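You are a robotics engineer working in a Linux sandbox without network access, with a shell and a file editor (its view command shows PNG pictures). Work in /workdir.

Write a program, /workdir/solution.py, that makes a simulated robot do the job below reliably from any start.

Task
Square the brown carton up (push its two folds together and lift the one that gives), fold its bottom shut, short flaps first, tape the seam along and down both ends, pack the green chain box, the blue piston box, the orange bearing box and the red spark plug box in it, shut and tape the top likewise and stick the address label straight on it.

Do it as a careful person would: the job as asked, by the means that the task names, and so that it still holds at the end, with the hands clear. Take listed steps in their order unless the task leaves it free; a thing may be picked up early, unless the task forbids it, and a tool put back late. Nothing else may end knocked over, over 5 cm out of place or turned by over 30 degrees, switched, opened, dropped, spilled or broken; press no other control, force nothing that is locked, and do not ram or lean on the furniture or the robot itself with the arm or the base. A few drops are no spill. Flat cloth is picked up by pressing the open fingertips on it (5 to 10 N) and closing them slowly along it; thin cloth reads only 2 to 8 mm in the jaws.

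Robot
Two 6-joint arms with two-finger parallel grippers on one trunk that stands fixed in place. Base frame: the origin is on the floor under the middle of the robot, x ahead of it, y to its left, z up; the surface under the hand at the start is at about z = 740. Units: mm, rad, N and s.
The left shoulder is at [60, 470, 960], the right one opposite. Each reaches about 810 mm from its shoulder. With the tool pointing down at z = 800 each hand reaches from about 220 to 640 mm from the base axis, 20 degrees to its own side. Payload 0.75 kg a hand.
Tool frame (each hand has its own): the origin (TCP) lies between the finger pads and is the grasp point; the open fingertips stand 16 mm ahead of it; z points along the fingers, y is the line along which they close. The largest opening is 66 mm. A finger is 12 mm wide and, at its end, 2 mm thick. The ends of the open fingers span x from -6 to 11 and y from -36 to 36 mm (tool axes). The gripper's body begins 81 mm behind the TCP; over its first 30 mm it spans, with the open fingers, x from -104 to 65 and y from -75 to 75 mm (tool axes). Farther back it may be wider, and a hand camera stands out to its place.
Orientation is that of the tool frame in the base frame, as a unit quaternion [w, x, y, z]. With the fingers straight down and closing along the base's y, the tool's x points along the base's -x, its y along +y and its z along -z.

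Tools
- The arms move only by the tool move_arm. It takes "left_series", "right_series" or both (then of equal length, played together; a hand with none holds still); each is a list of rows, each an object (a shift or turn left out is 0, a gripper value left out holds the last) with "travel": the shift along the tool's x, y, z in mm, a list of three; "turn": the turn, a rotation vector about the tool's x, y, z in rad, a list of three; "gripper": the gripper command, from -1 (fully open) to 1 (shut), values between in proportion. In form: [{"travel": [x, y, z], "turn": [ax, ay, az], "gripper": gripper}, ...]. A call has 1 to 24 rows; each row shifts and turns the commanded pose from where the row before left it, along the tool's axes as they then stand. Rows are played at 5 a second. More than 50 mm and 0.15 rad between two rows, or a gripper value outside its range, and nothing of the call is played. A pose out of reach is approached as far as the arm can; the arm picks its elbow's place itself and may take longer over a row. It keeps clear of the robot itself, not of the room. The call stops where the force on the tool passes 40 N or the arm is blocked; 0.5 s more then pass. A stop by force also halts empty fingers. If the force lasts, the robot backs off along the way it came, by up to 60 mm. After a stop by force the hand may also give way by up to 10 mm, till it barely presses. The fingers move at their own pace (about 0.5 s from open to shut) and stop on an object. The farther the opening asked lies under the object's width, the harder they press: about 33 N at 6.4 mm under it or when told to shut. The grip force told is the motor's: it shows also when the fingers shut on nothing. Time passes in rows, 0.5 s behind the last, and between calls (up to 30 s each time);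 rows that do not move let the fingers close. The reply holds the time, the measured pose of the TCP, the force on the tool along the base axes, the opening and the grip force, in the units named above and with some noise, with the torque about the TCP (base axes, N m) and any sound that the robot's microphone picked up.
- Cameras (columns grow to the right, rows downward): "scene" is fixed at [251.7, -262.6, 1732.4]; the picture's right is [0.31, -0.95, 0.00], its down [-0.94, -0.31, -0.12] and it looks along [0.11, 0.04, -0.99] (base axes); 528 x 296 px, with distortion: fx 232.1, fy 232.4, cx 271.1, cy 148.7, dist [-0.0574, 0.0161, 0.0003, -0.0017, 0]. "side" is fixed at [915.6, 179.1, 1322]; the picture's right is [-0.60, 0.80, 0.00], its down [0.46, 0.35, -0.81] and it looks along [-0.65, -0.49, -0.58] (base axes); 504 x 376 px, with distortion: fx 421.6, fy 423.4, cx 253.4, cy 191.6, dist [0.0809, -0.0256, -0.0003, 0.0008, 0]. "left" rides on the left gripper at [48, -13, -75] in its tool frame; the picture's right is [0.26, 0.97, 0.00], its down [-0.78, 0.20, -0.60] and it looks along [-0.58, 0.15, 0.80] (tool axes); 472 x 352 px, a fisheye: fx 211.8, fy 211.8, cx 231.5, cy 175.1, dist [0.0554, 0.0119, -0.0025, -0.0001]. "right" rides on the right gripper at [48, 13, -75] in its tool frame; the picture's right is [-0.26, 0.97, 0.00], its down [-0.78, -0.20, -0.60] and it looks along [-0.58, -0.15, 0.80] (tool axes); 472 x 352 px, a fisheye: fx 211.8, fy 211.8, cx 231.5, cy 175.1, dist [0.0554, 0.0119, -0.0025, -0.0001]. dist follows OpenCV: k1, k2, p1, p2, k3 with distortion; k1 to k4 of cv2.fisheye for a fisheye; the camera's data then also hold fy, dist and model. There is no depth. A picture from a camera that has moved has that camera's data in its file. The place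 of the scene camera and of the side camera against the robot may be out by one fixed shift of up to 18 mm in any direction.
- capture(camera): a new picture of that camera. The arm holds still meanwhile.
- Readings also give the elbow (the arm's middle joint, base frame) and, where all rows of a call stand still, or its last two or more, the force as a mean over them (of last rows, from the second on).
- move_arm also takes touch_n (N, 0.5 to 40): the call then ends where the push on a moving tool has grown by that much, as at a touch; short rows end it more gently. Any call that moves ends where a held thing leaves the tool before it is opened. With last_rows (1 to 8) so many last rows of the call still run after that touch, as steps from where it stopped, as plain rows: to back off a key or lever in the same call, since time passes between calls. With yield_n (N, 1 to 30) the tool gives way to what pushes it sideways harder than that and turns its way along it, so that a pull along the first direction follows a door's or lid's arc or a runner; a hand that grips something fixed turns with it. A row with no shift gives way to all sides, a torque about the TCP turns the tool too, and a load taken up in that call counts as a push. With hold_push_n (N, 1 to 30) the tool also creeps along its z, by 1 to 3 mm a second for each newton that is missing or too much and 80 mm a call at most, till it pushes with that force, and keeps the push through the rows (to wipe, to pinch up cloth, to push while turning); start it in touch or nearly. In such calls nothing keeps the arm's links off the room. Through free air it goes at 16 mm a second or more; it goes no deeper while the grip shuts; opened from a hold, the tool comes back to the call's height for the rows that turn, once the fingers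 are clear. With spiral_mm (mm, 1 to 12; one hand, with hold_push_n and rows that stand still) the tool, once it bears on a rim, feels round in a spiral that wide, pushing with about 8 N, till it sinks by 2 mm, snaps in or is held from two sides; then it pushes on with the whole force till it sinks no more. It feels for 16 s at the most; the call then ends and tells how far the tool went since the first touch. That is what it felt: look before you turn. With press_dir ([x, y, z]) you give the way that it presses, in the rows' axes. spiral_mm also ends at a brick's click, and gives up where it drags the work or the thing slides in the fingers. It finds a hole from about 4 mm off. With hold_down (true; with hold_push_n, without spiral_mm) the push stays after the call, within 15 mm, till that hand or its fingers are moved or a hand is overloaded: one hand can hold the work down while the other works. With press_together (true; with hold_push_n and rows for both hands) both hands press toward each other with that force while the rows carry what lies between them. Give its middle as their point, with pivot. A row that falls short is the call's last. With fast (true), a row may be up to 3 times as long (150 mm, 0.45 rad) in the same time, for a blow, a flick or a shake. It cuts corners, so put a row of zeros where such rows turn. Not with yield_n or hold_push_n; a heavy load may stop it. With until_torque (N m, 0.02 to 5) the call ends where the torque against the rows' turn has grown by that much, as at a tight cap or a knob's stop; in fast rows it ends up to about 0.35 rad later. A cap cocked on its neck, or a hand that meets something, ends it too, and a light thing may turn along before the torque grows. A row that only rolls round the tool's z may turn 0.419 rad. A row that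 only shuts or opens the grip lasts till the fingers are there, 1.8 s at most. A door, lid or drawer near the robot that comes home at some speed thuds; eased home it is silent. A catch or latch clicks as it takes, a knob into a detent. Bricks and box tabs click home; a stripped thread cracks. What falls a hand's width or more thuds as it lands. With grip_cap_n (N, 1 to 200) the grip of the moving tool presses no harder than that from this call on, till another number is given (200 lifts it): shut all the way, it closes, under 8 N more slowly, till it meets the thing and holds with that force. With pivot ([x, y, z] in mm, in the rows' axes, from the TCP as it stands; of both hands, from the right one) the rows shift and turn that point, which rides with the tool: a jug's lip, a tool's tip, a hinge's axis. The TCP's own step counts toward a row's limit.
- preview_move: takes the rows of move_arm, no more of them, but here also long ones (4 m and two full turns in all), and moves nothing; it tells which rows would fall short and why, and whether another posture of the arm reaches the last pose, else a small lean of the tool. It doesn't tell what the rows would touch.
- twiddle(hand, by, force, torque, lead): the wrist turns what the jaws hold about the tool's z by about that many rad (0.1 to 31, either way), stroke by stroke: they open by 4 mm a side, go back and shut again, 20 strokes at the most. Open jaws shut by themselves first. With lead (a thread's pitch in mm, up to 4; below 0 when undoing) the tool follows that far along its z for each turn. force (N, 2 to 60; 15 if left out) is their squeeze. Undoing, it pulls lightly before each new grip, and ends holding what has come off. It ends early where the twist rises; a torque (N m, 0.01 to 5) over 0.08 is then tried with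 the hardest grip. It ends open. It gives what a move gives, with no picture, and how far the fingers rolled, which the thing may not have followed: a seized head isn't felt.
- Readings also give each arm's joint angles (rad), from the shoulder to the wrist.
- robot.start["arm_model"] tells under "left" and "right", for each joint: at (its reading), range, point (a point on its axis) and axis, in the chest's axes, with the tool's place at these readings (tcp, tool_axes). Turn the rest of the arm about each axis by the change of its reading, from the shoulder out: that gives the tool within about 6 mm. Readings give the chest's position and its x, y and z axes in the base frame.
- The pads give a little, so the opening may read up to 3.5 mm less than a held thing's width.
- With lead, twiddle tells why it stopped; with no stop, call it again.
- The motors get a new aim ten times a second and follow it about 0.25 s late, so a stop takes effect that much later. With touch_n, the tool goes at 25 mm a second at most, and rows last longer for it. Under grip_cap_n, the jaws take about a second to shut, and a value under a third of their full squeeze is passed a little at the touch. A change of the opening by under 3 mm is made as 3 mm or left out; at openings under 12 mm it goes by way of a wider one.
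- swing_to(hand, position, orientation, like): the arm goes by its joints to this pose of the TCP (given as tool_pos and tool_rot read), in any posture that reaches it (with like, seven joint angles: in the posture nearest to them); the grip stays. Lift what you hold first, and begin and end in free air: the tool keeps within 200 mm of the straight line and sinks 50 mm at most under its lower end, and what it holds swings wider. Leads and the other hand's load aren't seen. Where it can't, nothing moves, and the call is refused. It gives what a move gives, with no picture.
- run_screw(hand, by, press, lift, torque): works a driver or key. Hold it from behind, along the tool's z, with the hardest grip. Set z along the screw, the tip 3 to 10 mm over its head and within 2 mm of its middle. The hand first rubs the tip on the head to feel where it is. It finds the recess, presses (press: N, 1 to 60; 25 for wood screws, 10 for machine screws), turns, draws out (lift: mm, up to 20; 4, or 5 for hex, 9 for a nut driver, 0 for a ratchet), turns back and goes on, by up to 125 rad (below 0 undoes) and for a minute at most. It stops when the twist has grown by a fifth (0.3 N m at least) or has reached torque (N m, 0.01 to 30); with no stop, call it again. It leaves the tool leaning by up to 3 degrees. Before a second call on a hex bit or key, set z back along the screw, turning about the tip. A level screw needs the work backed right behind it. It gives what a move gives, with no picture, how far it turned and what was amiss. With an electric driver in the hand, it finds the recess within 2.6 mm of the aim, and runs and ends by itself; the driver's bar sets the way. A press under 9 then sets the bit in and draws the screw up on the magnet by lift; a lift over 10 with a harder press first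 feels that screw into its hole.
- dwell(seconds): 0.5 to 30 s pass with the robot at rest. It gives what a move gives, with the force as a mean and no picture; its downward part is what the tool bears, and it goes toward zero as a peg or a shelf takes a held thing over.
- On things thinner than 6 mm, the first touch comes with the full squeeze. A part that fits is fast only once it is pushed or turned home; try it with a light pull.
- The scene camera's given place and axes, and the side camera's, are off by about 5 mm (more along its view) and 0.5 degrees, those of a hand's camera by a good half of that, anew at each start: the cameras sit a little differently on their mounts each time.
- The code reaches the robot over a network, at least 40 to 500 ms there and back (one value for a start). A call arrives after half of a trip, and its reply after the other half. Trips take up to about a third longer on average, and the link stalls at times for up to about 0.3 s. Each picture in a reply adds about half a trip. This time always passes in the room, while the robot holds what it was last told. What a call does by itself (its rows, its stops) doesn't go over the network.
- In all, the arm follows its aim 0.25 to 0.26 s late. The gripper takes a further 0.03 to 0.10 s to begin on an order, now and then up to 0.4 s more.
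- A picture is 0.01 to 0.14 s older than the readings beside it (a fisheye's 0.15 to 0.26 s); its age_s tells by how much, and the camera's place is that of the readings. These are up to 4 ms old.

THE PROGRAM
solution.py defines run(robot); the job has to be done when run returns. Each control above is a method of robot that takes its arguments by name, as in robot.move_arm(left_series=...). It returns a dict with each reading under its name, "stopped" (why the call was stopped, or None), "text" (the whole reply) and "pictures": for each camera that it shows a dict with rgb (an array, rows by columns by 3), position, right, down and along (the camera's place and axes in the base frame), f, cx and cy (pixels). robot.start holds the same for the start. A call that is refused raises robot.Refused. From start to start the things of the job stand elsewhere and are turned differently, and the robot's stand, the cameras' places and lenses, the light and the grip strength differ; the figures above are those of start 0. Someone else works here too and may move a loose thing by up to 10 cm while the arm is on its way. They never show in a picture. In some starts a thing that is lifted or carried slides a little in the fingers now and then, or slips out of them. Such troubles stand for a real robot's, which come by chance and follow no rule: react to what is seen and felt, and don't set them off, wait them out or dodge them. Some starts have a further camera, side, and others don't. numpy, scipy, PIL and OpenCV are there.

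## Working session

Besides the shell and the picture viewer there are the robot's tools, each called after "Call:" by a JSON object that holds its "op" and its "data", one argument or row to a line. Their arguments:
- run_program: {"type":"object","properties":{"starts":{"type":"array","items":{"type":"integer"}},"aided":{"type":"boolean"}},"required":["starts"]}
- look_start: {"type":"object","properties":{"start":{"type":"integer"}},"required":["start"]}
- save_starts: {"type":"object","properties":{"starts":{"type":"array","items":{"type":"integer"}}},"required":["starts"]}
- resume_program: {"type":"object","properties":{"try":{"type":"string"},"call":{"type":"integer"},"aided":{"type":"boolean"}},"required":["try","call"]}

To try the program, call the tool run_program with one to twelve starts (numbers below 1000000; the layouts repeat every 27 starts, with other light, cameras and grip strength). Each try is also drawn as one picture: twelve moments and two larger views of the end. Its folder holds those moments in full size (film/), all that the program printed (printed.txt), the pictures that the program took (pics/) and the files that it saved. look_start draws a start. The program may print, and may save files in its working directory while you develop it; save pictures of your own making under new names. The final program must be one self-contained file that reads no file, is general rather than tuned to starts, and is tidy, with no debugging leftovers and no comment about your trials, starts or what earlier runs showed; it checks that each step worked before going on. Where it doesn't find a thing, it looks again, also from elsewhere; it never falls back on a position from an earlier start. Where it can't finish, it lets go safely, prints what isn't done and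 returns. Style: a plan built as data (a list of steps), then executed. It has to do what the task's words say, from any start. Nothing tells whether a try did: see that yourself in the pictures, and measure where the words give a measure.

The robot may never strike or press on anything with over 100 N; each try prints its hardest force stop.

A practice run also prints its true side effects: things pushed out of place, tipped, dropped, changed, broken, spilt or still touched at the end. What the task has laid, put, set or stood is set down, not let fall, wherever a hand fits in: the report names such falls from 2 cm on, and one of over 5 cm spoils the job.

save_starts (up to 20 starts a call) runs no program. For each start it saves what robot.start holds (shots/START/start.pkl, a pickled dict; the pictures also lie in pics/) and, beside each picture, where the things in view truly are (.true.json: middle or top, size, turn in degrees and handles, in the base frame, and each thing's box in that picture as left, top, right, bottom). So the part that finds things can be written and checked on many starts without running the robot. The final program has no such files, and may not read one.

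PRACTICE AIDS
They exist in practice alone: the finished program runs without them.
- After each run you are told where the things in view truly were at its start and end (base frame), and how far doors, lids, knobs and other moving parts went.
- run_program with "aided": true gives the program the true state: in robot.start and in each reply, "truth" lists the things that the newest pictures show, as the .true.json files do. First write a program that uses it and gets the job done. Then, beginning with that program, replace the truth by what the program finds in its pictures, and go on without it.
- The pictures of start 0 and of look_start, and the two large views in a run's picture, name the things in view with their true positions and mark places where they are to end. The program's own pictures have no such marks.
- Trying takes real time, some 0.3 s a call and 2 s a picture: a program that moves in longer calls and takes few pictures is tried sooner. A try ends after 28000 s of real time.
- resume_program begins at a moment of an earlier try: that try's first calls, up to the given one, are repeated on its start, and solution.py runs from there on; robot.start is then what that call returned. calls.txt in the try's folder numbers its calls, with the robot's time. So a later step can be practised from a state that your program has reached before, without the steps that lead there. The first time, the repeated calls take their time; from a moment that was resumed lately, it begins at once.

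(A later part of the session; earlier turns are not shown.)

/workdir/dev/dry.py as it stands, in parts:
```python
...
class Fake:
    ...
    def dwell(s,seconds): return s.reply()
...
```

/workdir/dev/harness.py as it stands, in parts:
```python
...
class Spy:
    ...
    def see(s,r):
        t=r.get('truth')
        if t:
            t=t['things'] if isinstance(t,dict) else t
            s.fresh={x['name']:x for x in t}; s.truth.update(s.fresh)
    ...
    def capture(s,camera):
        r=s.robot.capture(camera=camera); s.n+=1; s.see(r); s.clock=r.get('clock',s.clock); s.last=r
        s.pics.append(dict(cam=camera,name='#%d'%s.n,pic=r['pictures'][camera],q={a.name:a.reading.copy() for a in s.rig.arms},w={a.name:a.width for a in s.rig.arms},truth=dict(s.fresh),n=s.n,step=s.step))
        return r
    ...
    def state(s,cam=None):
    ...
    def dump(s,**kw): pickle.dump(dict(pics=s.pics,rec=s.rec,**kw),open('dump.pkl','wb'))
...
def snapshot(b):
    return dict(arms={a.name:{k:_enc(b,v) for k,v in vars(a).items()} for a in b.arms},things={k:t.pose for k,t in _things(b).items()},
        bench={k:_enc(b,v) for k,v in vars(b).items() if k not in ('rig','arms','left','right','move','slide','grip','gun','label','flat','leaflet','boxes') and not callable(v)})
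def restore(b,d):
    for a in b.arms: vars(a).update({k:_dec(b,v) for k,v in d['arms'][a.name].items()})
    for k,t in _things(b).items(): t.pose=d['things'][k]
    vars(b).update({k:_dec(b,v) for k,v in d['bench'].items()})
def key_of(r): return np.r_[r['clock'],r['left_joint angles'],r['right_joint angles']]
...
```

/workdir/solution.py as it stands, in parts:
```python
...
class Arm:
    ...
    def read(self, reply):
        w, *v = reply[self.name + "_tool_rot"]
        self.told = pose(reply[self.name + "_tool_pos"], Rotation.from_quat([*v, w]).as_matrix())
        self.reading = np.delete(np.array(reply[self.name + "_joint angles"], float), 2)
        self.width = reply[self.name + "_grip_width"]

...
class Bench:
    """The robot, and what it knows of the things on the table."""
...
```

Call:
{"op": "run_program", "data": {
  "starts": [19,13,8,7,17,3],
  "aided": true
}}

```text
start 19: the program ran to its end; ended at 51 s after 19 calls; force stops 0; side effects: none; picture: runs/049_start19/film.png
truly, at the start (base frame, mm): brown carton middle [405.0, -80.0, 742.0], turned -90.0 degrees; green chain box middle [299.0, 87.0, 751.0], turned -84.0 degrees; brown carton inside top [360.0, -80.0, 813.0], turned -90.0 degrees; blue piston box middle [319.0, 219.0, 761.0], turned 156.0 degrees; orange bearing box middle [482.0, 279.0, 750.0], turned -90.0 degrees; red spark plug box middle [361.0, 304.0, 752.0], turned 171.0 degrees; address label middle [550.0, 220.0, 815.0], turned -90.0 degrees; brown carton left bottom flap middle [323.0, -50.0, 748.0], turned to 0.0 degrees (shut 90.0, open 0.0); brown carton front bottom flap middle [319.0, -80.0, 742.0], turned to 0.0 degrees (shut 90.0, open 0.0); brown carton left wall middle [405.0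, -50.0, 748.0], turned to 2.0 degrees (shut 90.0, open 0.0); brown carton back bottom flap middle [319.0, -220.0, 751.0], turned to 0.0 degrees (shut 90.0, open 0.0); brown carton left top flap middle [487.0, -50.0, 748.0], turned to 0.0 degrees (shut 90.0, open 0.0); brown carton back wall middle [405.0, -220.0, 751.0], turned to 178.0 degrees (shut 90.0, open 0.0); brown carton front top flap middle [491.0, -80.0, 742.0], turned to 0.0 degrees (shut 90.0, open 0.0); brown carton back top flap middle [491.0, -220.0, 751.0], turned to 0.0 degrees (shut 90.0, open 0.0); label feeder middle [576.0, 220.0, 777.0], turned -90.0 degrees
truly, at the end (base frame, mm): brown carton middle [405.0, -80.0, 742.0], turned -90.0 degrees; green chain box middle [299.0, 87.0, 751.0], turned -84.0 degrees; brown carton inside top [360.0, -80.0, 813.0], turned -90.0 degrees; blue piston box middle [319.0, 219.0, 761.0], turned 156.0 degrees; orange bearing box middle [482.0, 279.0, 750.0], turned -90.0 degrees; red spark plug box middle [361.0, 304.0, 752.0], turned 171.0 degrees; address label middle [550.0, 220.0, 815.0], turned -90.0 degrees; brown carton back top flap middle [491.0, -220.0, 751.0], turned to 0.0 degrees (shut 90.0, open 0.0); brown carton back wall middle [405.0, -220.0, 751.0], turned to 178.0 degrees (shut 90.0, open 0.0); label feeder middle [576.0, 220.0, 777.0], turned -90.0 degrees; brown carton back bottom flap middle [319.0, -220.0, 751.0], turned to 0.0 degrees (shut 90.0, open 0.0); brown carton front top flap middle [491.0, -80.0, 742.0], turned to 0.0 degrees (shut 90.0, open 0.0); brown carton left top flap middle [487.0, -50.0, 748.0], turned to 0.0 degrees (shut 90.0, open 0.0); brown carton left wall middle [405.0, -50.0, 748.0], turned to 2.0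 degrees (shut 90.0, open 0.0); brown carton front bottom flap middle [319.0, -80.0, 742.0], turned to 0.0 degrees (shut 90.0, open 0.0); red tape gun middle [439.0, -456.0, 769.0], turned 10.0 degrees
truly, parts that move: brown carton left bottom flap turns from 90 (shut) to 0 (open) degrees: 0 at the start, 0 to 0 on the way, 0 at the end; brown carton front bottom flap turns from 90 (shut) to 0 (open) degrees: 0 at the start, 0 to 0 on the way, 0 at the end; brown carton left wall turns from 90 (shut) to 0 (open) degrees: 2 at the start, 2 to 2 on the way, 2 at the end; brown carton back bottom flap turns from 90 (shut) to 0 (open) degrees: 0 at the start, 0 to 0 on the way, 0 at the end; brown carton left top flap turns from 90 (shut) to 0 (open) degrees: 0 at the start, 0 to 0 on the way, 0 at the end; brown carton back wall turns from 90 (shut) to 0 (open) degrees: 178 at the start, 178 to 178 on the way, 178 at the end; brown carton front top flap turns from 90 (shut) to 0 (open) degrees: 0 at the start, 0 to 0 on the way, 0 at the end; brown carton back top flap turns from 90 (shut) to 0 (open) degrees: 0 at the start, 0 to 0 on the way, 0 at the end

start 13: the program ran to its end; ended at 40 s after 19 calls; force stops 0; side effects: none; picture: runs/049_start13/film.png
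truly, at the start (base frame, mm): brown carton middle [347.0, -207.0, 742.0], turned -85.0 degrees; green chain box middle [271.0, 79.0, 751.0], turned -117.0 degrees; brown carton inside top [303.0, -210.0, 813.0], turned -85.0 degrees; blue piston box middle [479.0, -33.0, 761.0], turned -19.0 degrees; orange bearing box middle [372.0, 72.0, 750.0], turned 60.0 degrees; red spark plug box middle [246.0, -31.0, 752.0], turned -23.0 degrees; address label middle [551.0, 91.0, 815.0], turned -65.0 degrees; brown carton back wall middle [359.0, -346.0, 751.0], turned to 178.0 degrees (shut 90.0, open 0.0); brown carton back top flap middle [445.0, -339.0, 751.0], turned to 0.0 degrees (shut 90.0, open 0.0); brown carton front top flap middle [433.0, -199.0, 742.0], turned to 0.0 degrees (shut 90.0, open 0.0); brown carton left wall middle [344.0, -177.0, 748.0], turned to 2.0 degrees (shut 90.0, open 0.0); brown carton left top flap middle [427.0, -170.0, 748.0], turned to 0.0 degrees (shut 90.0, open 0.0); brown carton back bottom flap middle [273.0, -353.0, 751.0], turned to 0.0 degrees (shut 90.0, open 0.0); brown carton front bottom flap middle [261.0, -214.0, 742.0], turned to 0.0 degrees (shut 90.0, open 0.0); brown carton left bottom flap middle [262.0, -183.0, 748.0], turned to 0.0 degrees (shut 90.0, open 0.0); label feeder middle [575.0, 102.0, 777.0], turned -65.0 degrees
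truly, at the end (base frame, mm): brown carton middle [347.0, -207.0, 742.0], turned -85.0 degrees; green chain box middle [271.0, 79.0, 751.0], turned -117.0 degrees; brown carton inside top [303.0, -210.0, 813.0], turned -85.0 degrees; blue piston box middle [479.0, -33.0, 761.0], turned -19.0 degrees; orange bearing box middle [372.0, 72.0, 750.0], turned 60.0 degrees; red spark plug box middle [246.0, -31.0, 752.0], turned -23.0 degrees; address label middle [551.0, 91.0, 815.0], turned -65.0 degrees; brown carton left top flap middle [427.0, -170.0, 748.0], turned to 0.0 degrees (shut 90.0, open 0.0); brown carton front top flap middle [433.0, -199.0, 742.0], turned to 0.0 degrees (shut 90.0, open 0.0); label feeder middle [575.0, 102.0, 777.0], turned -65.0 degrees; brown carton back top flap middle [445.0, -339.0, 751.0], turned to 0.0 degrees (shut 90.0, open 0.0); brown carton left wall middle [344.0, -177.0, 748.0], turned to 2.0 degrees (shut 90.0, open 0.0); brown carton back wall middle [359.0, -346.0, 751.0], turned to 178.0 degrees (shut 90.0, open 0.0); leaflet middle [702.0, -264.0, 873.0], turned -89.0 degrees; brown carton left bottom flap middle [262.0, -183.0, 748.0], turned to 0.0 degrees (shut 90.0, open 0.0); brown carton front bottom flap middle [261.0, -214.0, 742.0], turned to 0.0 degrees (shut 90.0, open 0.0)
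truly, parts that move: brown carton back wall turns from 90 (shut) to 0 (open) degrees: 178 at the start, 178 to 178 on the way, 178 at the end; brown carton back top flap turns from 90 (shut) to 0 (open) degrees: 0 at the start, 0 to 0 on the way, 0 at the end; brown carton front top flap turns from 90 (shut) to 0 (open) degrees: 0 at the start, 0 to 0 on the way, 0 at the end; brown carton left wall turns from 90 (shut) to 0 (open) degrees: 2 at the start, 2 to 2 on the way, 2 at the end; brown carton left top flap turns from 90 (shut) to 0 (open) degrees: 0 at the start, 0 to 0 on the way, 0 at the end; brown carton back bottom flap turns from 90 (shut) to 0 (open) degrees: 0 at the start, 0 to 0 on the way, 0 at the end; brown carton front bottom flap turns from 90 (shut) to 0 (open) degrees: 0 at the start, 0 to 0 on the way, 0 at the end; brown carton left bottom flap turns from 90 (shut) to 0 (open) degrees: 0 at the start, 0 to 0 on the way, 0 at the end

start 8: the program ran to its end; ended at 49 s after 19 calls; force stops 0; side effects: none; picture: runs/049_start8/film.png
truly, at the start (base frame, mm): brown carton middle [455.0, -80.0, 742.0], turned -90.0 degrees; green chain box middle [367.0, 149.0, 751.0], turned 87.0 degrees; brown carton inside top [410.0, -80.0, 813.0], turned -90.0 degrees; blue piston box middle [483.0, 237.0, 761.0], turned 4.0 degrees; orange bearing box middle [543.0, 110.0, 750.0], turned 151.0 degrees; red spark plug box middle [355.0, 273.0, 752.0], turned 38.0 degrees; address label middle [600.0, 220.0, 815.0], turned -90.0 degrees; brown carton back bottom flap middle [369.0, -220.0, 751.0], turned to 0.0 degrees (shut 90.0, open 0.0); brown carton front bottom flap middle [369.0, -80.0, 742.0], turned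 to 0.0 degrees (shut 90.0, open 0.0); brown carton left bottom flap middle [373.0, -50.0, 748.0], turned to 0.0 degrees (shut 90.0, open 0.0); brown carton back wall middle [455.0, -220.0, 751.0], turned to 178.0 degrees (shut 90.0, open 0.0); brown carton left wall middle [455.0, -50.0, 748.0], turned to 2.0 degrees (shut 90.0, open 0.0); brown carton back top flap middle [541.0, -220.0, 751.0], turned to 0.0 degrees (shut 90.0, open 0.0); brown carton left top flap middle [537.0, -50.0, 748.0], turned to 0.0 degrees (shut 90.0, open 0.0); brown carton front top flap middle [541.0, -80.0, 742.0], turned to 0.0 degrees (shut 90.0, open 0.0); label feeder middle [626.0, 220.0, 777.0], turned -90.0 degrees
truly, at the end (base frame, mm): brown carton middle [455.0, -80.0, 742.0], turned -90.0 degrees; green chain box middle [367.0, 149.0, 751.0], turned 87.0 degrees; brown carton inside top [410.0, -80.0, 813.0], turned -90.0 degrees; blue piston box middle [483.0, 237.0, 761.0], turned 4.0 degrees; orange bearing box middle [543.0, 110.0, 750.0], turned 151.0 degrees; red spark plug box middle [355.0, 273.0, 752.0], turned 38.0 degrees; address label middle [600.0, 220.0, 815.0], turned -90.0 degrees; brown carton back wall middle [455.0, -220.0, 751.0], turned to 178.0 degrees (shut 90.0, open 0.0); brown carton back top flap middle [541.0, -220.0, 751.0], turned to 0.0 degrees (shut 90.0, open 0.0); brown carton back bottom flap middle [369.0, -220.0, 751.0], turned to 0.0 degrees (shut 90.0, open 0.0); label feeder middle [626.0, 220.0, 777.0], turned -90.0 degrees; brown carton left wall middle [455.0, -50.0, 748.0], turned to 2.0 degrees (shut 90.0, open 0.0); brown carton front top flap middle [541.0, -80.0, 742.0], turned to 0.0 degrees (shut 90.0, open 0.0);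 brown carton front bottom flap middle [369.0, -80.0, 742.0], turned to 0.0 degrees (shut 90.0, open 0.0); brown carton left top flap middle [537.0, -50.0, 748.0], turned to 0.0 degrees (shut 90.0, open 0.0); brown carton left bottom flap middle [373.0, -50.0, 748.0], turned to 0.0 degrees (shut 90.0, open 0.0)
truly, parts that move: brown carton back bottom flap turns from 90 (shut) to 0 (open) degrees: 0 at the start, 0 to 0 on the way, 0 at the end; brown carton front bottom flap turns from 90 (shut) to 0 (open) degrees: 0 at the start, 0 to 0 on the way, 0 at the end; brown carton left bottom flap turns from 90 (shut) to 0 (open) degrees: 0 at the start, 0 to 0 on the way, 0 at the end; brown carton back wall turns from 90 (shut) to 0 (open) degrees: 178 at the start, 178 to 178 on the way, 178 at the end; brown carton left wall turns from 90 (shut) to 0 (open) degrees: 2 at the start, 2 to 2 on the way, 2 at the end; brown carton back top flap turns from 90 (shut) to 0 (open) degrees: 0 at the start, 0 to 0 on the way, 0 at the end; brown carton left top flap turns from 90 (shut) to 0 (open) degrees: 0 at the start, 0 to 0 on the way, 0 at the end; brown carton front top flap turns from 90 (shut) to 0 (open) degrees: 0 at the start, 0 to 0 on the way, 0 at the end

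start 7: the program ran to its end; ended at 49 s after 19 calls; force stops 0; side effects: none; picture: runs/049_start7/film.png
truly, at the start (base frame, mm): brown carton middle [353.0, -1.0, 742.0], turned -95.0 degrees; green chain box middle [433.0, 190.0, 751.0], turned 147.0 degrees; brown carton inside top [309.0, 3.0, 813.0], turned -95.0 degrees; blue piston box middle [555.0, 126.0, 761.0], turned 178.0 degrees; orange bearing box middle [551.0, -33.0, 750.0], turned 180.0 degrees; red spark plug box middle [296.0, 289.0, 752.0], turned -4.0 degrees; address label middle [571.0, 251.0, 815.0], turned -86.0 degrees; brown carton back wall middle [340.0, -141.0, 751.0], turned to 178.0 degrees (shut 90.0, open 0.0); brown carton left wall middle [356.0, 29.0, 748.0], turned to 2.0 degrees (shut 90.0, open 0.0); brown carton back bottom flap middle [254.0, -133.0, 751.0], turned to 0.0 degrees (shut 90.0, open 0.0); brown carton front bottom flap middle [267.0, 6.0, 742.0], turned to 0.0 degrees (shut 90.0, open 0.0); brown carton left bottom flap middle [274.0, 36.0, 748.0], turned to 0.0 degrees (shut 90.0, open 0.0); brown carton back top flap middle [426.0, -148.0, 751.0], turned to 0.0 degrees (shut 90.0, open 0.0); brown carton front top flap middle [439.0, -9.0, 742.0], turned to 0.0 degrees (shut 90.0, open 0.0); brown carton left top flap middle [438.0, 21.0, 748.0], turned to 0.0 degrees (shut 90.0, open 0.0); label feeder middle [597.0, 253.0, 777.0], turned -86.0 degrees
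truly, at the end (base frame, mm): brown carton middle [353.0, -1.0, 742.0], turned -95.0 degrees; green chain box middle [433.0, 190.0, 751.0], turned 147.0 degrees; brown carton inside top [309.0, 3.0, 813.0], turned -95.0 degrees; blue piston box middle [555.0, 126.0, 761.0], turned 178.0 degrees; orange bearing box middle [551.0, -33.0, 750.0], turned 180.0 degrees; red spark plug box middle [296.0, 289.0, 752.0], turned -4.0 degrees; address label middle [571.0, 251.0, 815.0], turned -86.0 degrees; brown carton back top flap middle [426.0, -148.0, 751.0], turned to 0.0 degrees (shut 90.0, open 0.0); label feeder middle [597.0, 253.0, 777.0], turned -86.0 degrees; brown carton back wall middle [340.0, -141.0, 751.0], turned to 178.0 degrees (shut 90.0, open 0.0); brown carton left top flap middle [438.0, 21.0, 748.0], turned to 0.0 degrees (shut 90.0, open 0.0); brown carton left wall middle [356.0, 29.0, 748.0], turned to 2.0 degrees (shut 90.0, open 0.0); brown carton front top flap middle [439.0, -9.0, 742.0], turned to 0.0 degrees (shut 90.0, open 0.0); brown carton back bottom flap middle [254.0, -133.0, 751.0], turned to 0.0 degrees (shut 90.0, open 0.0); red tape gun middle [454.0, -476.0, 769.0], turned 16.0 degrees; brown carton left bottom flap middle [274.0, 36.0, 748.0], turned to 0.0 degrees (shut 90.0, open 0.0)
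truly, parts that move: brown carton back wall turns from 90 (shut) to 0 (open) degrees: 178 at the start, 178 to 178 on the way, 178 at the end; brown carton left wall turns from 90 (shut) to 0 (open) degrees: 2 at the start, 2 to 2 on the way, 2 at the end; brown carton back bottom flap turns from 90 (shut) to 0 (open) degrees: 0 at the start, 0 to 0 on the way, 0 at the end; brown carton front bottom flap turns from 90 (shut) to 0 (open) degrees: 0 at the start, 0 to 0 on the way, 0 at the end; brown carton left bottom flap turns from 90 (shut) to 0 (open) degrees: 0 at the start, 0 to 0 on the way, 0 at the end; brown carton back top flap turns from 90 (shut) to 0 (open) degrees: 0 at the start, 0 to 0 on the way, 0 at the end; brown carton front top flap turns from 90 (shut) to 0 (open) degrees: 0 at the start, 0 to 0 on the way, 0 at the end; brown carton left top flap turns from 90 (shut) to 0 (open) degrees: 0 at the start, 0 to 0 on the way, 0 at the end

start 17: the program ran to its end; ended at 43 s after 19 calls; force stops 0; side effects: none; picture: runs/049_start17/film.png
truly, at the start (base frame, mm): brown carton middle [349.0, -74.0, 742.0], turned -92.0 degrees; green chain box middle [335.0, 183.0, 751.0], turned -88.0 degrees; brown carton inside top [304.0, -72.0, 813.0], turned -92.0 degrees; blue piston box middle [240.0, 221.0, 761.0], turned 134.0 degrees; orange bearing box middle [467.0, 89.0, 750.0], turned 59.0 degrees; red spark plug box middle [412.0, 222.0, 752.0], turned 71.0 degrees; address label middle [543.0, 214.0, 815.0], turned -84.0 degrees; brown carton left wall middle [350.0, -43.0, 748.0], turned to 2.0 degrees (shut 90.0, open 0.0); brown carton back wall middle [344.0, -213.0, 751.0], turned to 178.0 degrees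 (shut 90.0, open 0.0); brown carton left bottom flap middle [268.0, -40.0, 748.0], turned to 0.0 degrees (shut 90.0, open 0.0); brown carton front bottom flap middle [263.0, -70.0, 742.0], turned to 0.0 degrees (shut 90.0, open 0.0); brown carton back bottom flap middle [257.0, -210.0, 751.0], turned to 0.0 degrees (shut 90.0, open 0.0); brown carton left top flap middle [432.0, -46.0, 748.0], turned to 0.0 degrees (shut 90.0, open 0.0); brown carton front top flap middle [435.0, -77.0, 742.0], turned to 0.0 degrees (shut 90.0, open 0.0); brown carton back top flap middle [430.0, -217.0, 751.0], turned to 0.0 degrees (shut 90.0, open 0.0); label feeder middle [568.0, 217.0, 777.0], turned -84.0 degrees
truly, at the end (base frame, mm): brown carton middle [349.0, -74.0, 742.0], turned -92.0 degrees; green chain box middle [335.0, 183.0, 751.0], turned -88.0 degrees; brown carton inside top [304.0, -72.0, 813.0], turned -92.0 degrees; blue piston box middle [240.0, 221.0, 761.0], turned 134.0 degrees; orange bearing box middle [467.0, 89.0, 750.0], turned 59.0 degrees; red spark plug box middle [412.0, 222.0, 752.0], turned 71.0 degrees; address label middle [543.0, 214.0, 815.0], turned -84.0 degrees; brown carton back top flap middle [430.0, -217.0, 751.0], turned to 0.0 degrees (shut 90.0, open 0.0); label feeder middle [568.0, 217.0, 777.0], turned -84.0 degrees; brown carton back wall middle [344.0, -213.0, 751.0], turned to 178.0 degrees (shut 90.0, open 0.0); leaflet middle [668.0, -115.0, 873.0], turned -96.0 degrees; brown carton front top flap middle [435.0, -77.0, 742.0], turned to 0.0 degrees (shut 90.0, open 0.0); brown carton left top flap middle [432.0, -46.0, 748.0], turned to 0.0 degrees (shut 90.0, open 0.0); brown carton back bottom flap middle [257.0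, -210.0, 751.0], turned to 0.0 degrees (shut 90.0, open 0.0); brown carton left wall middle [350.0, -43.0, 748.0], turned to 2.0 degrees (shut 90.0, open 0.0); red tape gun middle [421.0, -463.0, 769.0], turned 6.0 degrees
truly, parts that move: brown carton left wall turns from 90 (shut) to 0 (open) degrees: 2 at the start, 2 to 2 on the way, 2 at the end; brown carton back wall turns from 90 (shut) to 0 (open) degrees: 178 at the start, 178 to 178 on the way, 178 at the end; brown carton left bottom flap turns from 90 (shut) to 0 (open) degrees: 0 at the start, 0 to 0 on the way, 0 at the end; brown carton front bottom flap turns from 90 (shut) to 0 (open) degrees: 0 at the start, 0 to 0 on the way, 0 at the end; brown carton back bottom flap turns from 90 (shut) to 0 (open) degrees: 0 at the start, 0 to 0 on the way, 0 at the end; brown carton left top flap turns from 90 (shut) to 0 (open) degrees: 0 at the start, 0 to 0 on the way, 0 at the end; brown carton front top flap turns from 90 (shut) to 0 (open) degrees: 0 at the start, 0 to 0 on the way, 0 at the end; brown carton back top flap turns from 90 (shut) to 0 (open) degrees: 0 at the start, 0 to 0 on the way, 0 at the end

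start 3: the program ran to its end; ended at 40 s after 19 calls; force stops 0; side effects: none; picture: runs/049_start3/film.png
truly, at the start (base frame, mm): brown carton middle [539.0, -138.0, 742.0], turned -88.0 degrees; green chain box middle [390.0, 91.0, 751.0], turned 84.0 degrees; brown carton inside top [494.0, -140.0, 813.0], turned -88.0 degrees; blue piston box middle [445.0, 259.0, 761.0], turned 11.0 degrees; orange bearing box middle [556.0, 40.0, 750.0], turned -14.0 degrees; red spark plug box middle [515.0, 151.0, 752.0], turned 22.0 degrees; address label middle [633.0, 219.0, 815.0], turned -64.0 degrees; brown carton left bottom flap middle [456.0, -111.0, 748.0], turned to 0.0 degrees (shut 90.0, open 0.0); brown carton front bottom flap middle [453.0, -141.0, 742.0], turned to 0.0 degrees (shut 90.0, open 0.0); brown carton back bottom flap middle [457.0, -281.0, 751.0], turned to 0.0 degrees (shut 90.0, open 0.0); brown carton left wall middle [538.0, -108.0, 748.0], turned to 2.0 degrees (shut 90.0, open 0.0); brown carton back wall middle [543.0, -278.0, 751.0], turned to 178.0 degrees (shut 90.0, open 0.0); brown carton left top flap middle [620.0, -106.0, 748.0], turned to 0.0 degrees (shut 90.0, open 0.0); brown carton front top flap middle [625.0, -136.0, 742.0], turned to 0.0 degrees (shut 90.0, open 0.0); brown carton back top flap middle [629.0, -276.0, 751.0], turned to 0.0 degrees (shut 90.0, open 0.0)
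truly, at the end (base frame, mm): brown carton middle [539.0, -138.0, 742.0], turned -88.0 degrees; green chain box middle [390.0, 91.0, 751.0], turned 84.0 degrees; brown carton inside top [494.0, -140.0, 813.0], turned -88.0 degrees; blue piston box middle [445.0, 259.0, 761.0], turned 11.0 degrees; orange bearing box middle [556.0, 40.0, 750.0], turned -14.0 degrees; red spark plug box middle [515.0, 151.0, 752.0], turned 22.0 degrees; address label middle [633.0, 219.0, 815.0], turned -64.0 degrees; brown carton back bottom flap middle [457.0, -281.0, 751.0], turned to 0.0 degrees (shut 90.0, open 0.0); brown carton front bottom flap middle [453.0, -141.0, 742.0], turned to 0.0 degrees (shut 90.0, open 0.0); brown carton back wall middle [543.0, -278.0, 751.0], turned to 178.0 degrees (shut 90.0, open 0.0); brown carton left bottom flap middle [456.0, -111.0, 748.0], turned to 0.0 degrees (shut 90.0, open 0.0); brown carton left wall middle [538.0, -108.0, 748.0], turned to 2.0 degrees (shut 90.0, open 0.0); label feeder middle [657.0, 230.0, 777.0], turned -64.0 degrees; brown carton back top flap middle [629.0, -276.0, 751.0], turned to 0.0 degrees (shut 90.0, open 0.0); brown carton front top flap middle [625.0, -136.0, 742.0], turned to 0.0 degrees (shut 90.0, open 0.0); brown carton left top flap middle [620.0, -106.0, 748.0], turned to 0.0 degrees (shut 90.0, open 0.0)
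truly, parts that move: brown carton left bottom flap turns from 90 (shut) to 0 (open) degrees: 0 at the start, 0 to 0 on the way, 0 at the end; brown carton front bottom flap turns from 90 (shut) to 0 (open) degrees: 0 at the start, 0 to 0 on the way, 0 at the end; brown carton back bottom flap turns from 90 (shut) to 0 (open) degrees: 0 at the start, 0 to 0 on the way, 0 at the end; brown carton left wall turns from 90 (shut) to 0 (open) degrees: 2 at the start, 2 to 2 on the way, 2 at the end; brown carton back wall turns from 90 (shut) to 0 (open) degrees: 178 at the start, 178 to 178 on the way, 178 at the end; brown carton left top flap turns from 90 (shut) to 0 (open) degrees: 0 at the start, 0 to 0 on the way, 0 at the end; brown carton front top flap turns from 90 (shut) to 0 (open) degrees: 0 at the start, 0 to 0 on the way, 0 at the end; brown carton back top flap turns from 90 (shut) to 0 (open) degrees: 0 at the start, 0 to 0 on the way, 0 at the end
```

```bash
cd /workdir; for s in 19 13 8 7 17 3; do grep -v "^#" runs/049_start$s/log.txt | cut -c1-250; done
```

```text
== find the things (0 min)
   find tape gun True 2.30 [ 442. -455.] 12 err [2.8 0.9] 1.8
   find address label True 1.86 [556. 218.] -0 err [ 5.6 -1.6] -0.4
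   find flat carton True 0.68 [411. -82.] -90 err [ 5.8 -1.8] -0.5
   find green chain box True 1.52 [303.  86.] 96 err [ 3.8 -1.5] 0.0
   find blue piston box True 1.34 [325. 217.] 66 err [ 5.8 -1.6] 0.5
   find orange bearing box True 0.92 [488. 277.] -1 err [ 5.6 -2.2] -1.4
   find red spark plug box True 1.19 [366. 304.] 172 err [ 5.4 -0.5] 1.0
   T#19 pic12 BB:0 BT:0 BW:178 FB:0 FT:0 LT:0 LW:2 | carton [405, -80, 742] y-90.0 t0 | inside [360, -80, 813] y-90.0 tNone
^^^^^^^^^^^
  File "solution.py", line 1777, in execute
    step.action(bench, *step.arguments)
    ~~~~~~~~~~~^^^^^^^^^^^^^^^^^^^^^^^^
  File "solution.py", line 1896, in action
    spy.state('scene'); snaps.append(dict(done=step.what,n=spy.n,key=key_of(spy.last),state=snapshot(bench),truth=dict(spy.truth))); keep()
                                                                     ~~~~~~^^^^^^^^^^
  File "solution.py", line 1870, in key_of
    def key_of(r): return np.r_[r['clock'],r['left_joint angles'],r['right_joint angles']]
                                ~^^^^^^^^^
KeyError: 'clock'

== find the things (0 min)
   find tape gun True 2.31 [ 454. -585.] 13 err [0.1 7.1] 1.2
   find address label True 1.87 [553.  91.] 24 err [2.3 0.3] -0.5
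   find flat carton True 0.78 [ 346. -207.] -84 err [-1.4  0.1] 0.5
   find green chain box True 1.56 [273.  79.] 63 err [ 1.6 -0.1] -0.3
   find blue piston box True 1.05 [480. -32.] 70 err [1.1 0.7] -1.1
   find orange bearing box True 0.97 [374.  72.] 60 err [ 1.9 -0.1] 0.4
   find red spark plug box True 1.27 [247. -31.] 157 err [ 1.1 -0.5] -0.1
   T#19 pic12 BT:0 BW:178 FB:0 FT:0 LB:0 LT:0 LW:2 | carton [347, -207, 742] y-85.0 t0 | inside [303, -210, 813] y-85.0 tNone
^^^^^^^^^^^
  File "solution.py", line 1777, in execute
    step.action(bench, *step.arguments)
    ~~~~~~~~~~~^^^^^^^^^^^^^^^^^^^^^^^^
  File "solution.py", line 1896, in action
    spy.state('scene'); snaps.append(dict(done=step.what,n=spy.n,key=key_of(spy.last),state=snapshot(bench),truth=dict(spy.truth))); keep()
                                                                     ~~~~~~^^^^^^^^^^
  File "solution.py", line 1870, in key_of
    def key_of(r): return np.r_[r['clock'],r['left_joint angles'],r['right_joint angles']]
                                ~^^^^^^^^^
KeyError: 'clock'

== find the things (0 min)
   find tape gun True 2.40 [ 487. -459.] 10 err [-1.6 -3.4] 0.4
   find address label True 1.77 [607. 212.] -1 err [ 6.6 -8.1] -0.9
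   find flat carton True 0.61 [456. -88.] -90 err [ 1.3 -7.8] 0.0
   find green chain box True 1.52 [374. 144.] 86 err [ 6.5 -5.1] -1.4
   find blue piston box True 1.30 [490. 231.] 4 err [ 7.4 -5.6] -0.5
   find orange bearing box True 1.07 [549. 103.] 60 err [ 5.5 -6.9] -0.9
   find red spark plug box True 1.17 [364. 268.] 38 err [ 8.6 -4.5] -0.4
   T#19 pic12 BB:0 BT:0 BW:178 FB:0 FT:0 LB:0 LT:0 LW:2 | carton [455, -80, 742] y-90.0 t0 | inside [410, -80, 813] y-90.0 tNone
^^^^^^^^^^^
  File "solution.py", line 1777, in execute
    step.action(bench, *step.arguments)
    ~~~~~~~~~~~^^^^^^^^^^^^^^^^^^^^^^^^
  File "solution.py", line 1896, in action
    spy.state('scene'); snaps.append(dict(done=step.what,n=spy.n,key=key_of(spy.last),state=snapshot(bench),truth=dict(spy.truth))); keep()
                                                                     ~~~~~~^^^^^^^^^^
  File "solution.py", line 1870, in key_of
    def key_of(r): return np.r_[r['clock'],r['left_joint angles'],r['right_joint angles']]
                                ~^^^^^^^^^
KeyError: 'clock'

== find the things (0 min)
   find tape gun True 2.43 [ 460. -470.] 19 err [5.7 6.5] 2.9
   find address label True 1.86 [574. 255.] 5 err [3.  3.8] 0.9
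   find flat carton True 0.69 [354.   1.] -94 err [1.2 2.4] 1.4
   find green chain box True 1.58 [437. 194.] 148 err [4.3 3.7] 0.6
   find blue piston box True 0.99 [560. 129.] 88 err [4.5 3.3] 0.5
   find orange bearing box True 0.97 [555. -29.] 1 err [3.8 3.9] 1.0
   find red spark plug box True 1.21 [299. 291.] 177 err [3.2 2. ] 0.9
   T#19 pic12 BB:0 BT:0 BW:178 FT:0 LB:0 LT:0 LW:2 | carton [353, -1, 742] y-95.0 t0 | inside [309, 3, 813] y-95.0 tNone
^^^^^^^^^^^
  File "solution.py", line 1777, in execute
    step.action(bench, *step.arguments)
    ~~~~~~~~~~~^^^^^^^^^^^^^^^^^^^^^^^^
  File "solution.py", line 1896, in action
    spy.state('scene'); snaps.append(dict(done=step.what,n=spy.n,key=key_of(spy.last),state=snapshot(bench),truth=dict(spy.truth))); keep()
                                                                     ~~~~~~^^^^^^^^^^
  File "solution.py", line 1870, in key_of
    def key_of(r): return np.r_[r['clock'],r['left_joint angles'],r['right_joint angles']]
                                ~^^^^^^^^^
KeyError: 'clock'

== find the things (0 min)
   find tape gun True 2.30 [ 428. -461.] 6 err [7. 2.] 0.4
   find address label True 1.87 [547. 217.] 7 err [3.5 2.5] 0.9
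   find flat carton True 0.60 [352. -74.] -91 err [3.  0.5] 1.0
   find green chain box True 1.56 [339. 183.] 92 err [3.9 0.5] 0.4
   find blue piston box True 1.24 [242. 220.] 44 err [ 1.9 -0.8] -0.5
   find orange bearing box True 0.86 [471.  89.] 59 err [4.3 0.4] 0.3
   find red spark plug box True 1.18 [417. 224.] 72 err [4.8 2. ] 1.0
   T#19 pic12 BB:0 BT:0 BW:178 FT:0 LT:0 LW:2 | carton [349, -74, 742] y-92.0 t0 | inside [304, -72, 813] y-92.0 tNone
^^^^^^^^^^^
  File "solution.py", line 1777, in execute
    step.action(bench, *step.arguments)
    ~~~~~~~~~~~^^^^^^^^^^^^^^^^^^^^^^^^
  File "solution.py", line 1896, in action
    spy.state('scene'); snaps.append(dict(done=step.what,n=spy.n,key=key_of(spy.last),state=snapshot(bench),truth=dict(spy.truth))); keep()
                                                                     ~~~~~~^^^^^^^^^^
  File "solution.py", line 1870, in key_of
    def key_of(r): return np.r_[r['clock'],r['left_joint angles'],r['right_joint angles']]
                                ~^^^^^^^^^
KeyError: 'clock'

== find the things (0 min)
   find tape gun True 2.39 [ 506. -479.] 26 err [2.1 0.8] 2.5
   find address label True 1.67 [636. 219.] 26 err [2.8 0.4] 0.0
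   find flat carton True 0.76 [ 539. -138.] -87 err [-0.4  0. ] 0.5
   find green chain box True 1.54 [392.  91.] 84 err [2.5 0.4] 0.5
   find blue piston box True 1.25 [448. 260.] 10 err [3.1 1. ] -0.7
   find orange bearing box True 0.87 [555.  39.] 66 err [-1.2 -0.7] -10.1
   find red spark plug box True 1.11 [518. 151.] 23 err [2.9 0.4] 0.9
   T#19 pic12 BB:0 BT:0 BW:178 FB:0 FT:0 LB:0 LT:0 LW:2 | carton [539, -138, 742] y-88.0 t0 | inside [494, -140, 813] y-88.0 tNone
^^^^^^^^^^^
  File "solution.py", line 1777, in execute
    step.action(bench, *step.arguments)
    ~~~~~~~~~~~^^^^^^^^^^^^^^^^^^^^^^^^
  File "solution.py", line 1896, in action
    spy.state('scene'); snaps.append(dict(done=step.what,n=spy.n,key=key_of(spy.last),state=snapshot(bench),truth=dict(spy.truth))); keep()
                                                                     ~~~~~~^^^^^^^^^^
  File "solution.py", line 1870, in key_of
    def key_of(r): return np.r_[r['clock'],r['left_joint angles'],r['right_joint angles']]
                                ~^^^^^^^^^
KeyError: 'clock'
```

```bash
cd /workdir/dev; python - <<'E'
p='harness.py'; s=open(p).read()
s=s.replace("spy.state('scene'); snaps.append(","spy.state('scene'); spy.dwell(seconds=0.5); snaps.append(")
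s=s.replace("s.n+=1; s.see(r); s.clock=r.get('clock',s.clock); s.last=r\n","s.n+=1; s.see(r)\n")
open(p,'w').write(s)
E
cat > t5.py <<'E'
import sys,os,pickle,util
os.makedirs('/tmp/h',exist_ok=True); os.chdir('/tmp/h')
exec(open('/workdir/solution.py').read())
d=util.dump('/workdir/runs/049_start19')
class R: start=d['start']; Refused=Exception
b=Bench(R); restore(b,d['state']); s=snapshot(b); pickle.dumps(s); print(b.left.zero,b.loose[0].pose,b.edge,b.held,key_of(R.start))
E
./build; python t5.py
```

```text
1904 solution.py
[-0.00893742  0.00133608 -0.00435791  0.02340462 -0.01842318 -0.00764191] [[   0.97886739   -0.20449605    0.          441.82105287]
 [   0.20449605    0.97886739    0.         -455.07328488]
 [   0.            0.            1.          740.        ]
 [   0.            0.            0.            1.        ]] 231.0 {} [0.    0.876 0.129 0.    1.419 0.002 1.613 0.873 0.942 0.459 0.    1.225 0.002 1.48  0.935]
```

Call:
{"op": "run_program", "data": {
  "starts": [19,13,3],
  "aided": true
}}

```text
start 19: the program ran to its end; ended at 109 s after 48 calls; force stops 0; side effects: none; picture: runs/050_start19/film.png
truly, at the start (base frame, mm): brown carton middle [405.0, -80.0, 742.0], turned -90.0 degrees; green chain box middle [299.0, 87.0, 751.0], turned -84.0 degrees; brown carton inside top [360.0, -80.0, 813.0], turned -90.0 degrees; blue piston box middle [319.0, 219.0, 761.0], turned 156.0 degrees; orange bearing box middle [482.0, 279.0, 750.0], turned -90.0 degrees; red spark plug box middle [361.0, 304.0, 752.0], turned 171.0 degrees; address label middle [550.0, 220.0, 815.0], turned -90.0 degrees; brown carton left bottom flap middle [323.0, -50.0, 748.0], turned to 0.0 degrees (shut 90.0, open 0.0); brown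 carton front bottom flap middle [319.0, -80.0, 742.0], turned to 0.0 degrees (shut 90.0, open 0.0); brown carton left wall middle [405.0, -50.0, 748.0], turned to 2.0 degrees (shut 90.0, open 0.0); brown carton back bottom flap middle [319.0, -220.0, 751.0], turned to 0.0 degrees (shut 90.0, open 0.0); brown carton left top flap middle [487.0, -50.0, 748.0], turned to 0.0 degrees (shut 90.0, open 0.0); brown carton back wall middle [405.0, -220.0, 751.0], turned to 178.0 degrees (shut 90.0, open 0.0); brown carton front top flap middle [491.0, -80.0, 742.0], turned to 0.0 degrees (shut 90.0, open 0.0); brown carton back top flap middle [491.0, -220.0, 751.0], turned to 0.0 degrees (shut 90.0, open 0.0); label feeder middle [576.0, 220.0, 777.0], turned -90.0 degrees
truly, at the end (base frame, mm): brown carton middle [402.0, -50.0, 742.0], turned -89.0 degrees; green chain box middle [299.0, 92.0, 751.0], turned -86.0 degrees; brown carton inside top [358.0, -51.0, 813.0], turned -89.0 degrees; blue piston box middle [319.0, 219.0, 761.0], turned 156.0 degrees; orange bearing box middle [482.0, 279.0, 750.0], turned -90.0 degrees; red spark plug box middle [361.0, 304.0, 752.0], turned 171.0 degrees; address label middle [550.0, 220.0, 815.0], turned -90.0 degrees; brown carton back wall middle [404.0, -190.0, 751.0], turned to 178.0 degrees (shut 90.0, open 0.0); brown carton back bottom flap middle [318.0, -191.0, 751.0], turned to 0.0 degrees (shut 90.0, open 0.0); brown carton front bottom flap middle [316.0, -51.0, 742.0], turned to 0.1 degrees (shut 90.0, open 0.0); brown carton back top flap middle [490.0, -189.0, 751.0], turned to 0.0 degrees (shut 90.0, open 0.0); brown carton left wall middle [402.0, -20.0, 748.0], turned to 2.0 degrees (shut 90.0, open 0.0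); brown carton left bottom flap middle [319.0, -21.0, 748.0], turned to 0.0 degrees (shut 90.0, open 0.0); brown carton front top flap middle [489.0, -49.0, 742.0], turned to 0.1 degrees (shut 90.0, open 0.0); brown carton left top flap middle [484.0, -19.0, 748.0], turned to 0.0 degrees (shut 90.0, open 0.0); white linen tray middle [385.0, 510.0, 760.0], turned -90.0 degrees
truly, parts that move: brown carton left bottom flap turns from 90 (shut) to 0 (open) degrees: 0 at the start, 0 to 0 on the way, 0 at the end; brown carton front bottom flap turns from 90 (shut) to 0 (open) degrees: 0 at the start, 0 to 0.2 on the way, 0.1 at the end; brown carton left wall turns from 90 (shut) to 0 (open) degrees: 2 at the start, 2 to 2 on the way, 2 at the end; brown carton back bottom flap turns from 90 (shut) to 0 (open) degrees: 0 at the start, 0 to 0 on the way, 0 at the end; brown carton left top flap turns from 90 (shut) to 0 (open) degrees: 0 at the start, 0 to 0 on the way, 0 at the end; brown carton back wall turns from 90 (shut) to 0 (open) degrees: 178 at the start, 178 to 178 on the way, 178 at the end; brown carton front top flap turns from 90 (shut) to 0 (open) degrees: 0 at the start, 0 to 0.1 on the way, 0.1 at the end; brown carton back top flap turns from 90 (shut) to 0 (open) degrees: 0 at the start, 0 to 0 on the way, 0 at the end

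start 13: the program ran to its end; ended at 120 s after 68 calls; force stops 0; side effects: none; picture: runs/050_start13/film.png
truly, at the start (base frame, mm): brown carton middle [347.0, -207.0, 742.0], turned -85.0 degrees; green chain box middle [271.0, 79.0, 751.0], turned -117.0 degrees; brown carton inside top [303.0, -210.0, 813.0], turned -85.0 degrees; blue piston box middle [479.0, -33.0, 761.0], turned -19.0 degrees; orange bearing box middle [372.0, 72.0, 750.0], turned 60.0 degrees; red spark plug box middle [246.0, -31.0, 752.0], turned -23.0 degrees; address label middle [551.0, 91.0, 815.0], turned -65.0 degrees; brown carton back wall middle [359.0, -346.0, 751.0], turned to 178.0 degrees (shut 90.0, open 0.0); brown carton back top flap middle [445.0, -339.0, 751.0], turned to 0.0 degrees (shut 90.0, open 0.0); brown carton front top flap middle [433.0, -199.0, 742.0], turned to 0.0 degrees (shut 90.0, open 0.0); brown carton left wall middle [344.0, -177.0, 748.0], turned to 2.0 degrees (shut 90.0, open 0.0); brown carton left top flap middle [427.0, -170.0, 748.0], turned to 0.0 degrees (shut 90.0, open 0.0); brown carton back bottom flap middle [273.0, -353.0, 751.0], turned to 0.0 degrees (shut 90.0, open 0.0); brown carton front bottom flap middle [261.0, -214.0, 742.0], turned to 0.0 degrees (shut 90.0, open 0.0); brown carton left bottom flap middle [262.0, -183.0, 748.0], turned to 0.0 degrees (shut 90.0, open 0.0); label feeder middle [575.0, 102.0, 777.0], turned -65.0 degrees
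truly, at the end (base frame, mm): brown carton middle [341.0, -187.0, 742.0], turned -86.0 degrees; green chain box middle [271.0, 79.0, 751.0], turned -117.0 degrees; brown carton inside top [296.0, -190.0, 813.0], turned -86.0 degrees; blue piston box middle [508.0, 9.0, 761.0], turned -14.0 degrees; orange bearing box middle [372.0, 72.0, 750.0], turned 60.0 degrees; red spark plug box middle [308.0, 177.0, 752.0], turned -49.0 degrees; address label middle [551.0, 91.0, 815.0], turned -65.0 degrees; brown carton back bottom flap middle [265.0, -333.0, 751.0], turned to 0.0 degrees (shut 90.0, open 0.0); brown carton front bottom flap middle [254.0, -193.0, 742.0], turned to 0.1 degrees (shut 90.0, open 0.0); brown carton left bottom flap middle [256.0, -163.0, 748.0], turned to 0.0 degrees (shut 90.0, open 0.0); brown carton back wall middle [351.0, -326.0, 751.0], turned to 178.0 degrees (shut 90.0, open 0.0); brown carton left wall middle [338.0, -157.0, 748.0], turned to 2.0 degrees (shut 90.0, open 0.0); brown carton back top flap middle [437.0, -320.0, 751.0], turned to 0.0 degrees (shut 90.0, open 0.0); brown carton front top flap middle [427.0, -180.0, 742.0], turned to 0.0 degrees (shut 90.0, open 0.0); brown carton left top flap middle [420.0, -150.0, 748.0], turned to 0.0 degrees (shut 90.0, open 0.0); white linen tray middle [335.0, 410.0, 760.0], turned -90.0 degrees
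truly, parts that move: brown carton back wall turns from 90 (shut) to 0 (open) degrees: 178 at the start, 178 to 178 on the way, 178 at the end; brown carton back top flap turns from 90 (shut) to 0 (open) degrees: 0 at the start, 0 to 0 on the way, 0 at the end; brown carton front top flap turns from 90 (shut) to 0 (open) degrees: 0 at the start, 0 to 0 on the way, 0 at the end; brown carton left wall turns from 90 (shut) to 0 (open) degrees: 2 at the start, 2 to 2 on the way, 2 at the end; brown carton left top flap turns from 90 (shut) to 0 (open) degrees: 0 at the start, 0 to 0 on the way, 0 at the end; brown carton back bottom flap turns from 90 (shut) to 0 (open) degrees: 0 at the start, 0 to 0 on the way, 0 at the end; brown carton front bottom flap turns from 90 (shut) to 0 (open) degrees: 0 at the start, 0 to 0.1 on the way, 0.1 at the end; brown carton left bottom flap turns from 90 (shut) to 0 (open) degrees: 0 at the start, 0 to 0 on the way, 0 at the end

start 3: the program ran to its end; ended at 108 s after 55 calls; force stops 0; side effects: none; picture: runs/050_start3/film.png
truly, at the start (base frame, mm): brown carton middle [539.0, -138.0, 742.0], turned -88.0 degrees; green chain box middle [390.0, 91.0, 751.0], turned 84.0 degrees; brown carton inside top [494.0, -140.0, 813.0], turned -88.0 degrees; blue piston box middle [445.0, 259.0, 761.0], turned 11.0 degrees; orange bearing box middle [556.0, 40.0, 750.0], turned -14.0 degrees; red spark plug box middle [515.0, 151.0, 752.0], turned 22.0 degrees; address label middle [633.0, 219.0, 815.0], turned -64.0 degrees; brown carton left bottom flap middle [456.0, -111.0, 748.0], turned to 0.0 degrees (shut 90.0, open 0.0); brown carton front bottom flap middle [453.0, -141.0, 742.0],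 turned to 0.0 degrees (shut 90.0, open 0.0); brown carton back bottom flap middle [457.0, -281.0, 751.0], turned to 0.0 degrees (shut 90.0, open 0.0); brown carton left wall middle [538.0, -108.0, 748.0], turned to 2.0 degrees (shut 90.0, open 0.0); brown carton back wall middle [543.0, -278.0, 751.0], turned to 178.0 degrees (shut 90.0, open 0.0); brown carton left top flap middle [620.0, -106.0, 748.0], turned to 0.0 degrees (shut 90.0, open 0.0); brown carton front top flap middle [625.0, -136.0, 742.0], turned to 0.0 degrees (shut 90.0, open 0.0); brown carton back top flap middle [629.0, -276.0, 751.0], turned to 0.0 degrees (shut 90.0, open 0.0)
truly, at the end (base frame, mm): brown carton middle [456.0, -74.0, 742.0], turned -97.0 degrees; green chain box middle [390.0, 91.0, 751.0], turned 84.0 degrees; brown carton inside top [412.0, -69.0, 813.0], turned -97.0 degrees; blue piston box middle [445.0, 259.0, 761.0], turned 11.0 degrees; orange bearing box middle [556.0, 40.0, 750.0], turned -14.0 degrees; red spark plug box middle [515.0, 151.0, 752.0], turned 22.0 degrees; address label middle [633.0, 219.0, 815.0], turned -64.0 degrees; brown carton back bottom flap middle [353.0, -202.0, 751.0], turned to 0.0 degrees (shut 90.0, open 0.0); brown carton back wall middle [439.0, -213.0, 751.0], turned to 178.0 degrees (shut 90.0, open 0.0); brown carton back top flap middle [525.0, -224.0, 751.0], turned to 0.0 degrees (shut 90.0, open 0.0); brown carton front bottom flap middle [371.0, -64.0, 742.0], turned to 0.0 degrees (shut 90.0, open 0.0); brown carton left bottom flap middle [378.0, -34.0, 748.0], turned to 0.3 degrees (shut 90.0, open 0.0); brown carton left wall middle [460.0, -44.0, 748.0], turned to 2.0 degrees (shut 90.0, open 0.0); brown carton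 front top flap middle [542.0, -85.0, 742.0], turned to 0.0 degrees (shut 90.0, open 0.0); brown carton left top flap middle [542.0, -55.0, 748.0], turned to 0.0 degrees (shut 90.0, open 0.0); white linen tray middle [435.0, 510.0, 760.0], turned -90.0 degrees
truly, parts that move: brown carton left bottom flap turns from 90 (shut) to 0 (open) degrees: 0 at the start, 0 to 0.3 on the way, 0.3 at the end; brown carton front bottom flap turns from 90 (shut) to 0 (open) degrees: 0 at the start, 0 to 0.1 on the way, 0 at the end; brown carton back bottom flap turns from 90 (shut) to 0 (open) degrees: 0 at the start, 0 to 0 on the way, 0 at the end; brown carton left wall turns from 90 (shut) to 0 (open) degrees: 2 at the start, 2 to 2 on the way, 2 at the end; brown carton back wall turns from 90 (shut) to 0 (open) degrees: 178 at the start, 178 to 178 on the way, 178 at the end; brown carton left top flap turns from 90 (shut) to 0 (open) degrees: 0 at the start, 0 to 0 on the way, 0 at the end; brown carton front top flap turns from 90 (shut) to 0 (open) degrees: 0 at the start, 0 to 0 on the way, 0 at the end; brown carton back top flap turns from 90 (shut) to 0 (open) degrees: 0 at the start, 0 to 0 on the way, 0 at the end
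```

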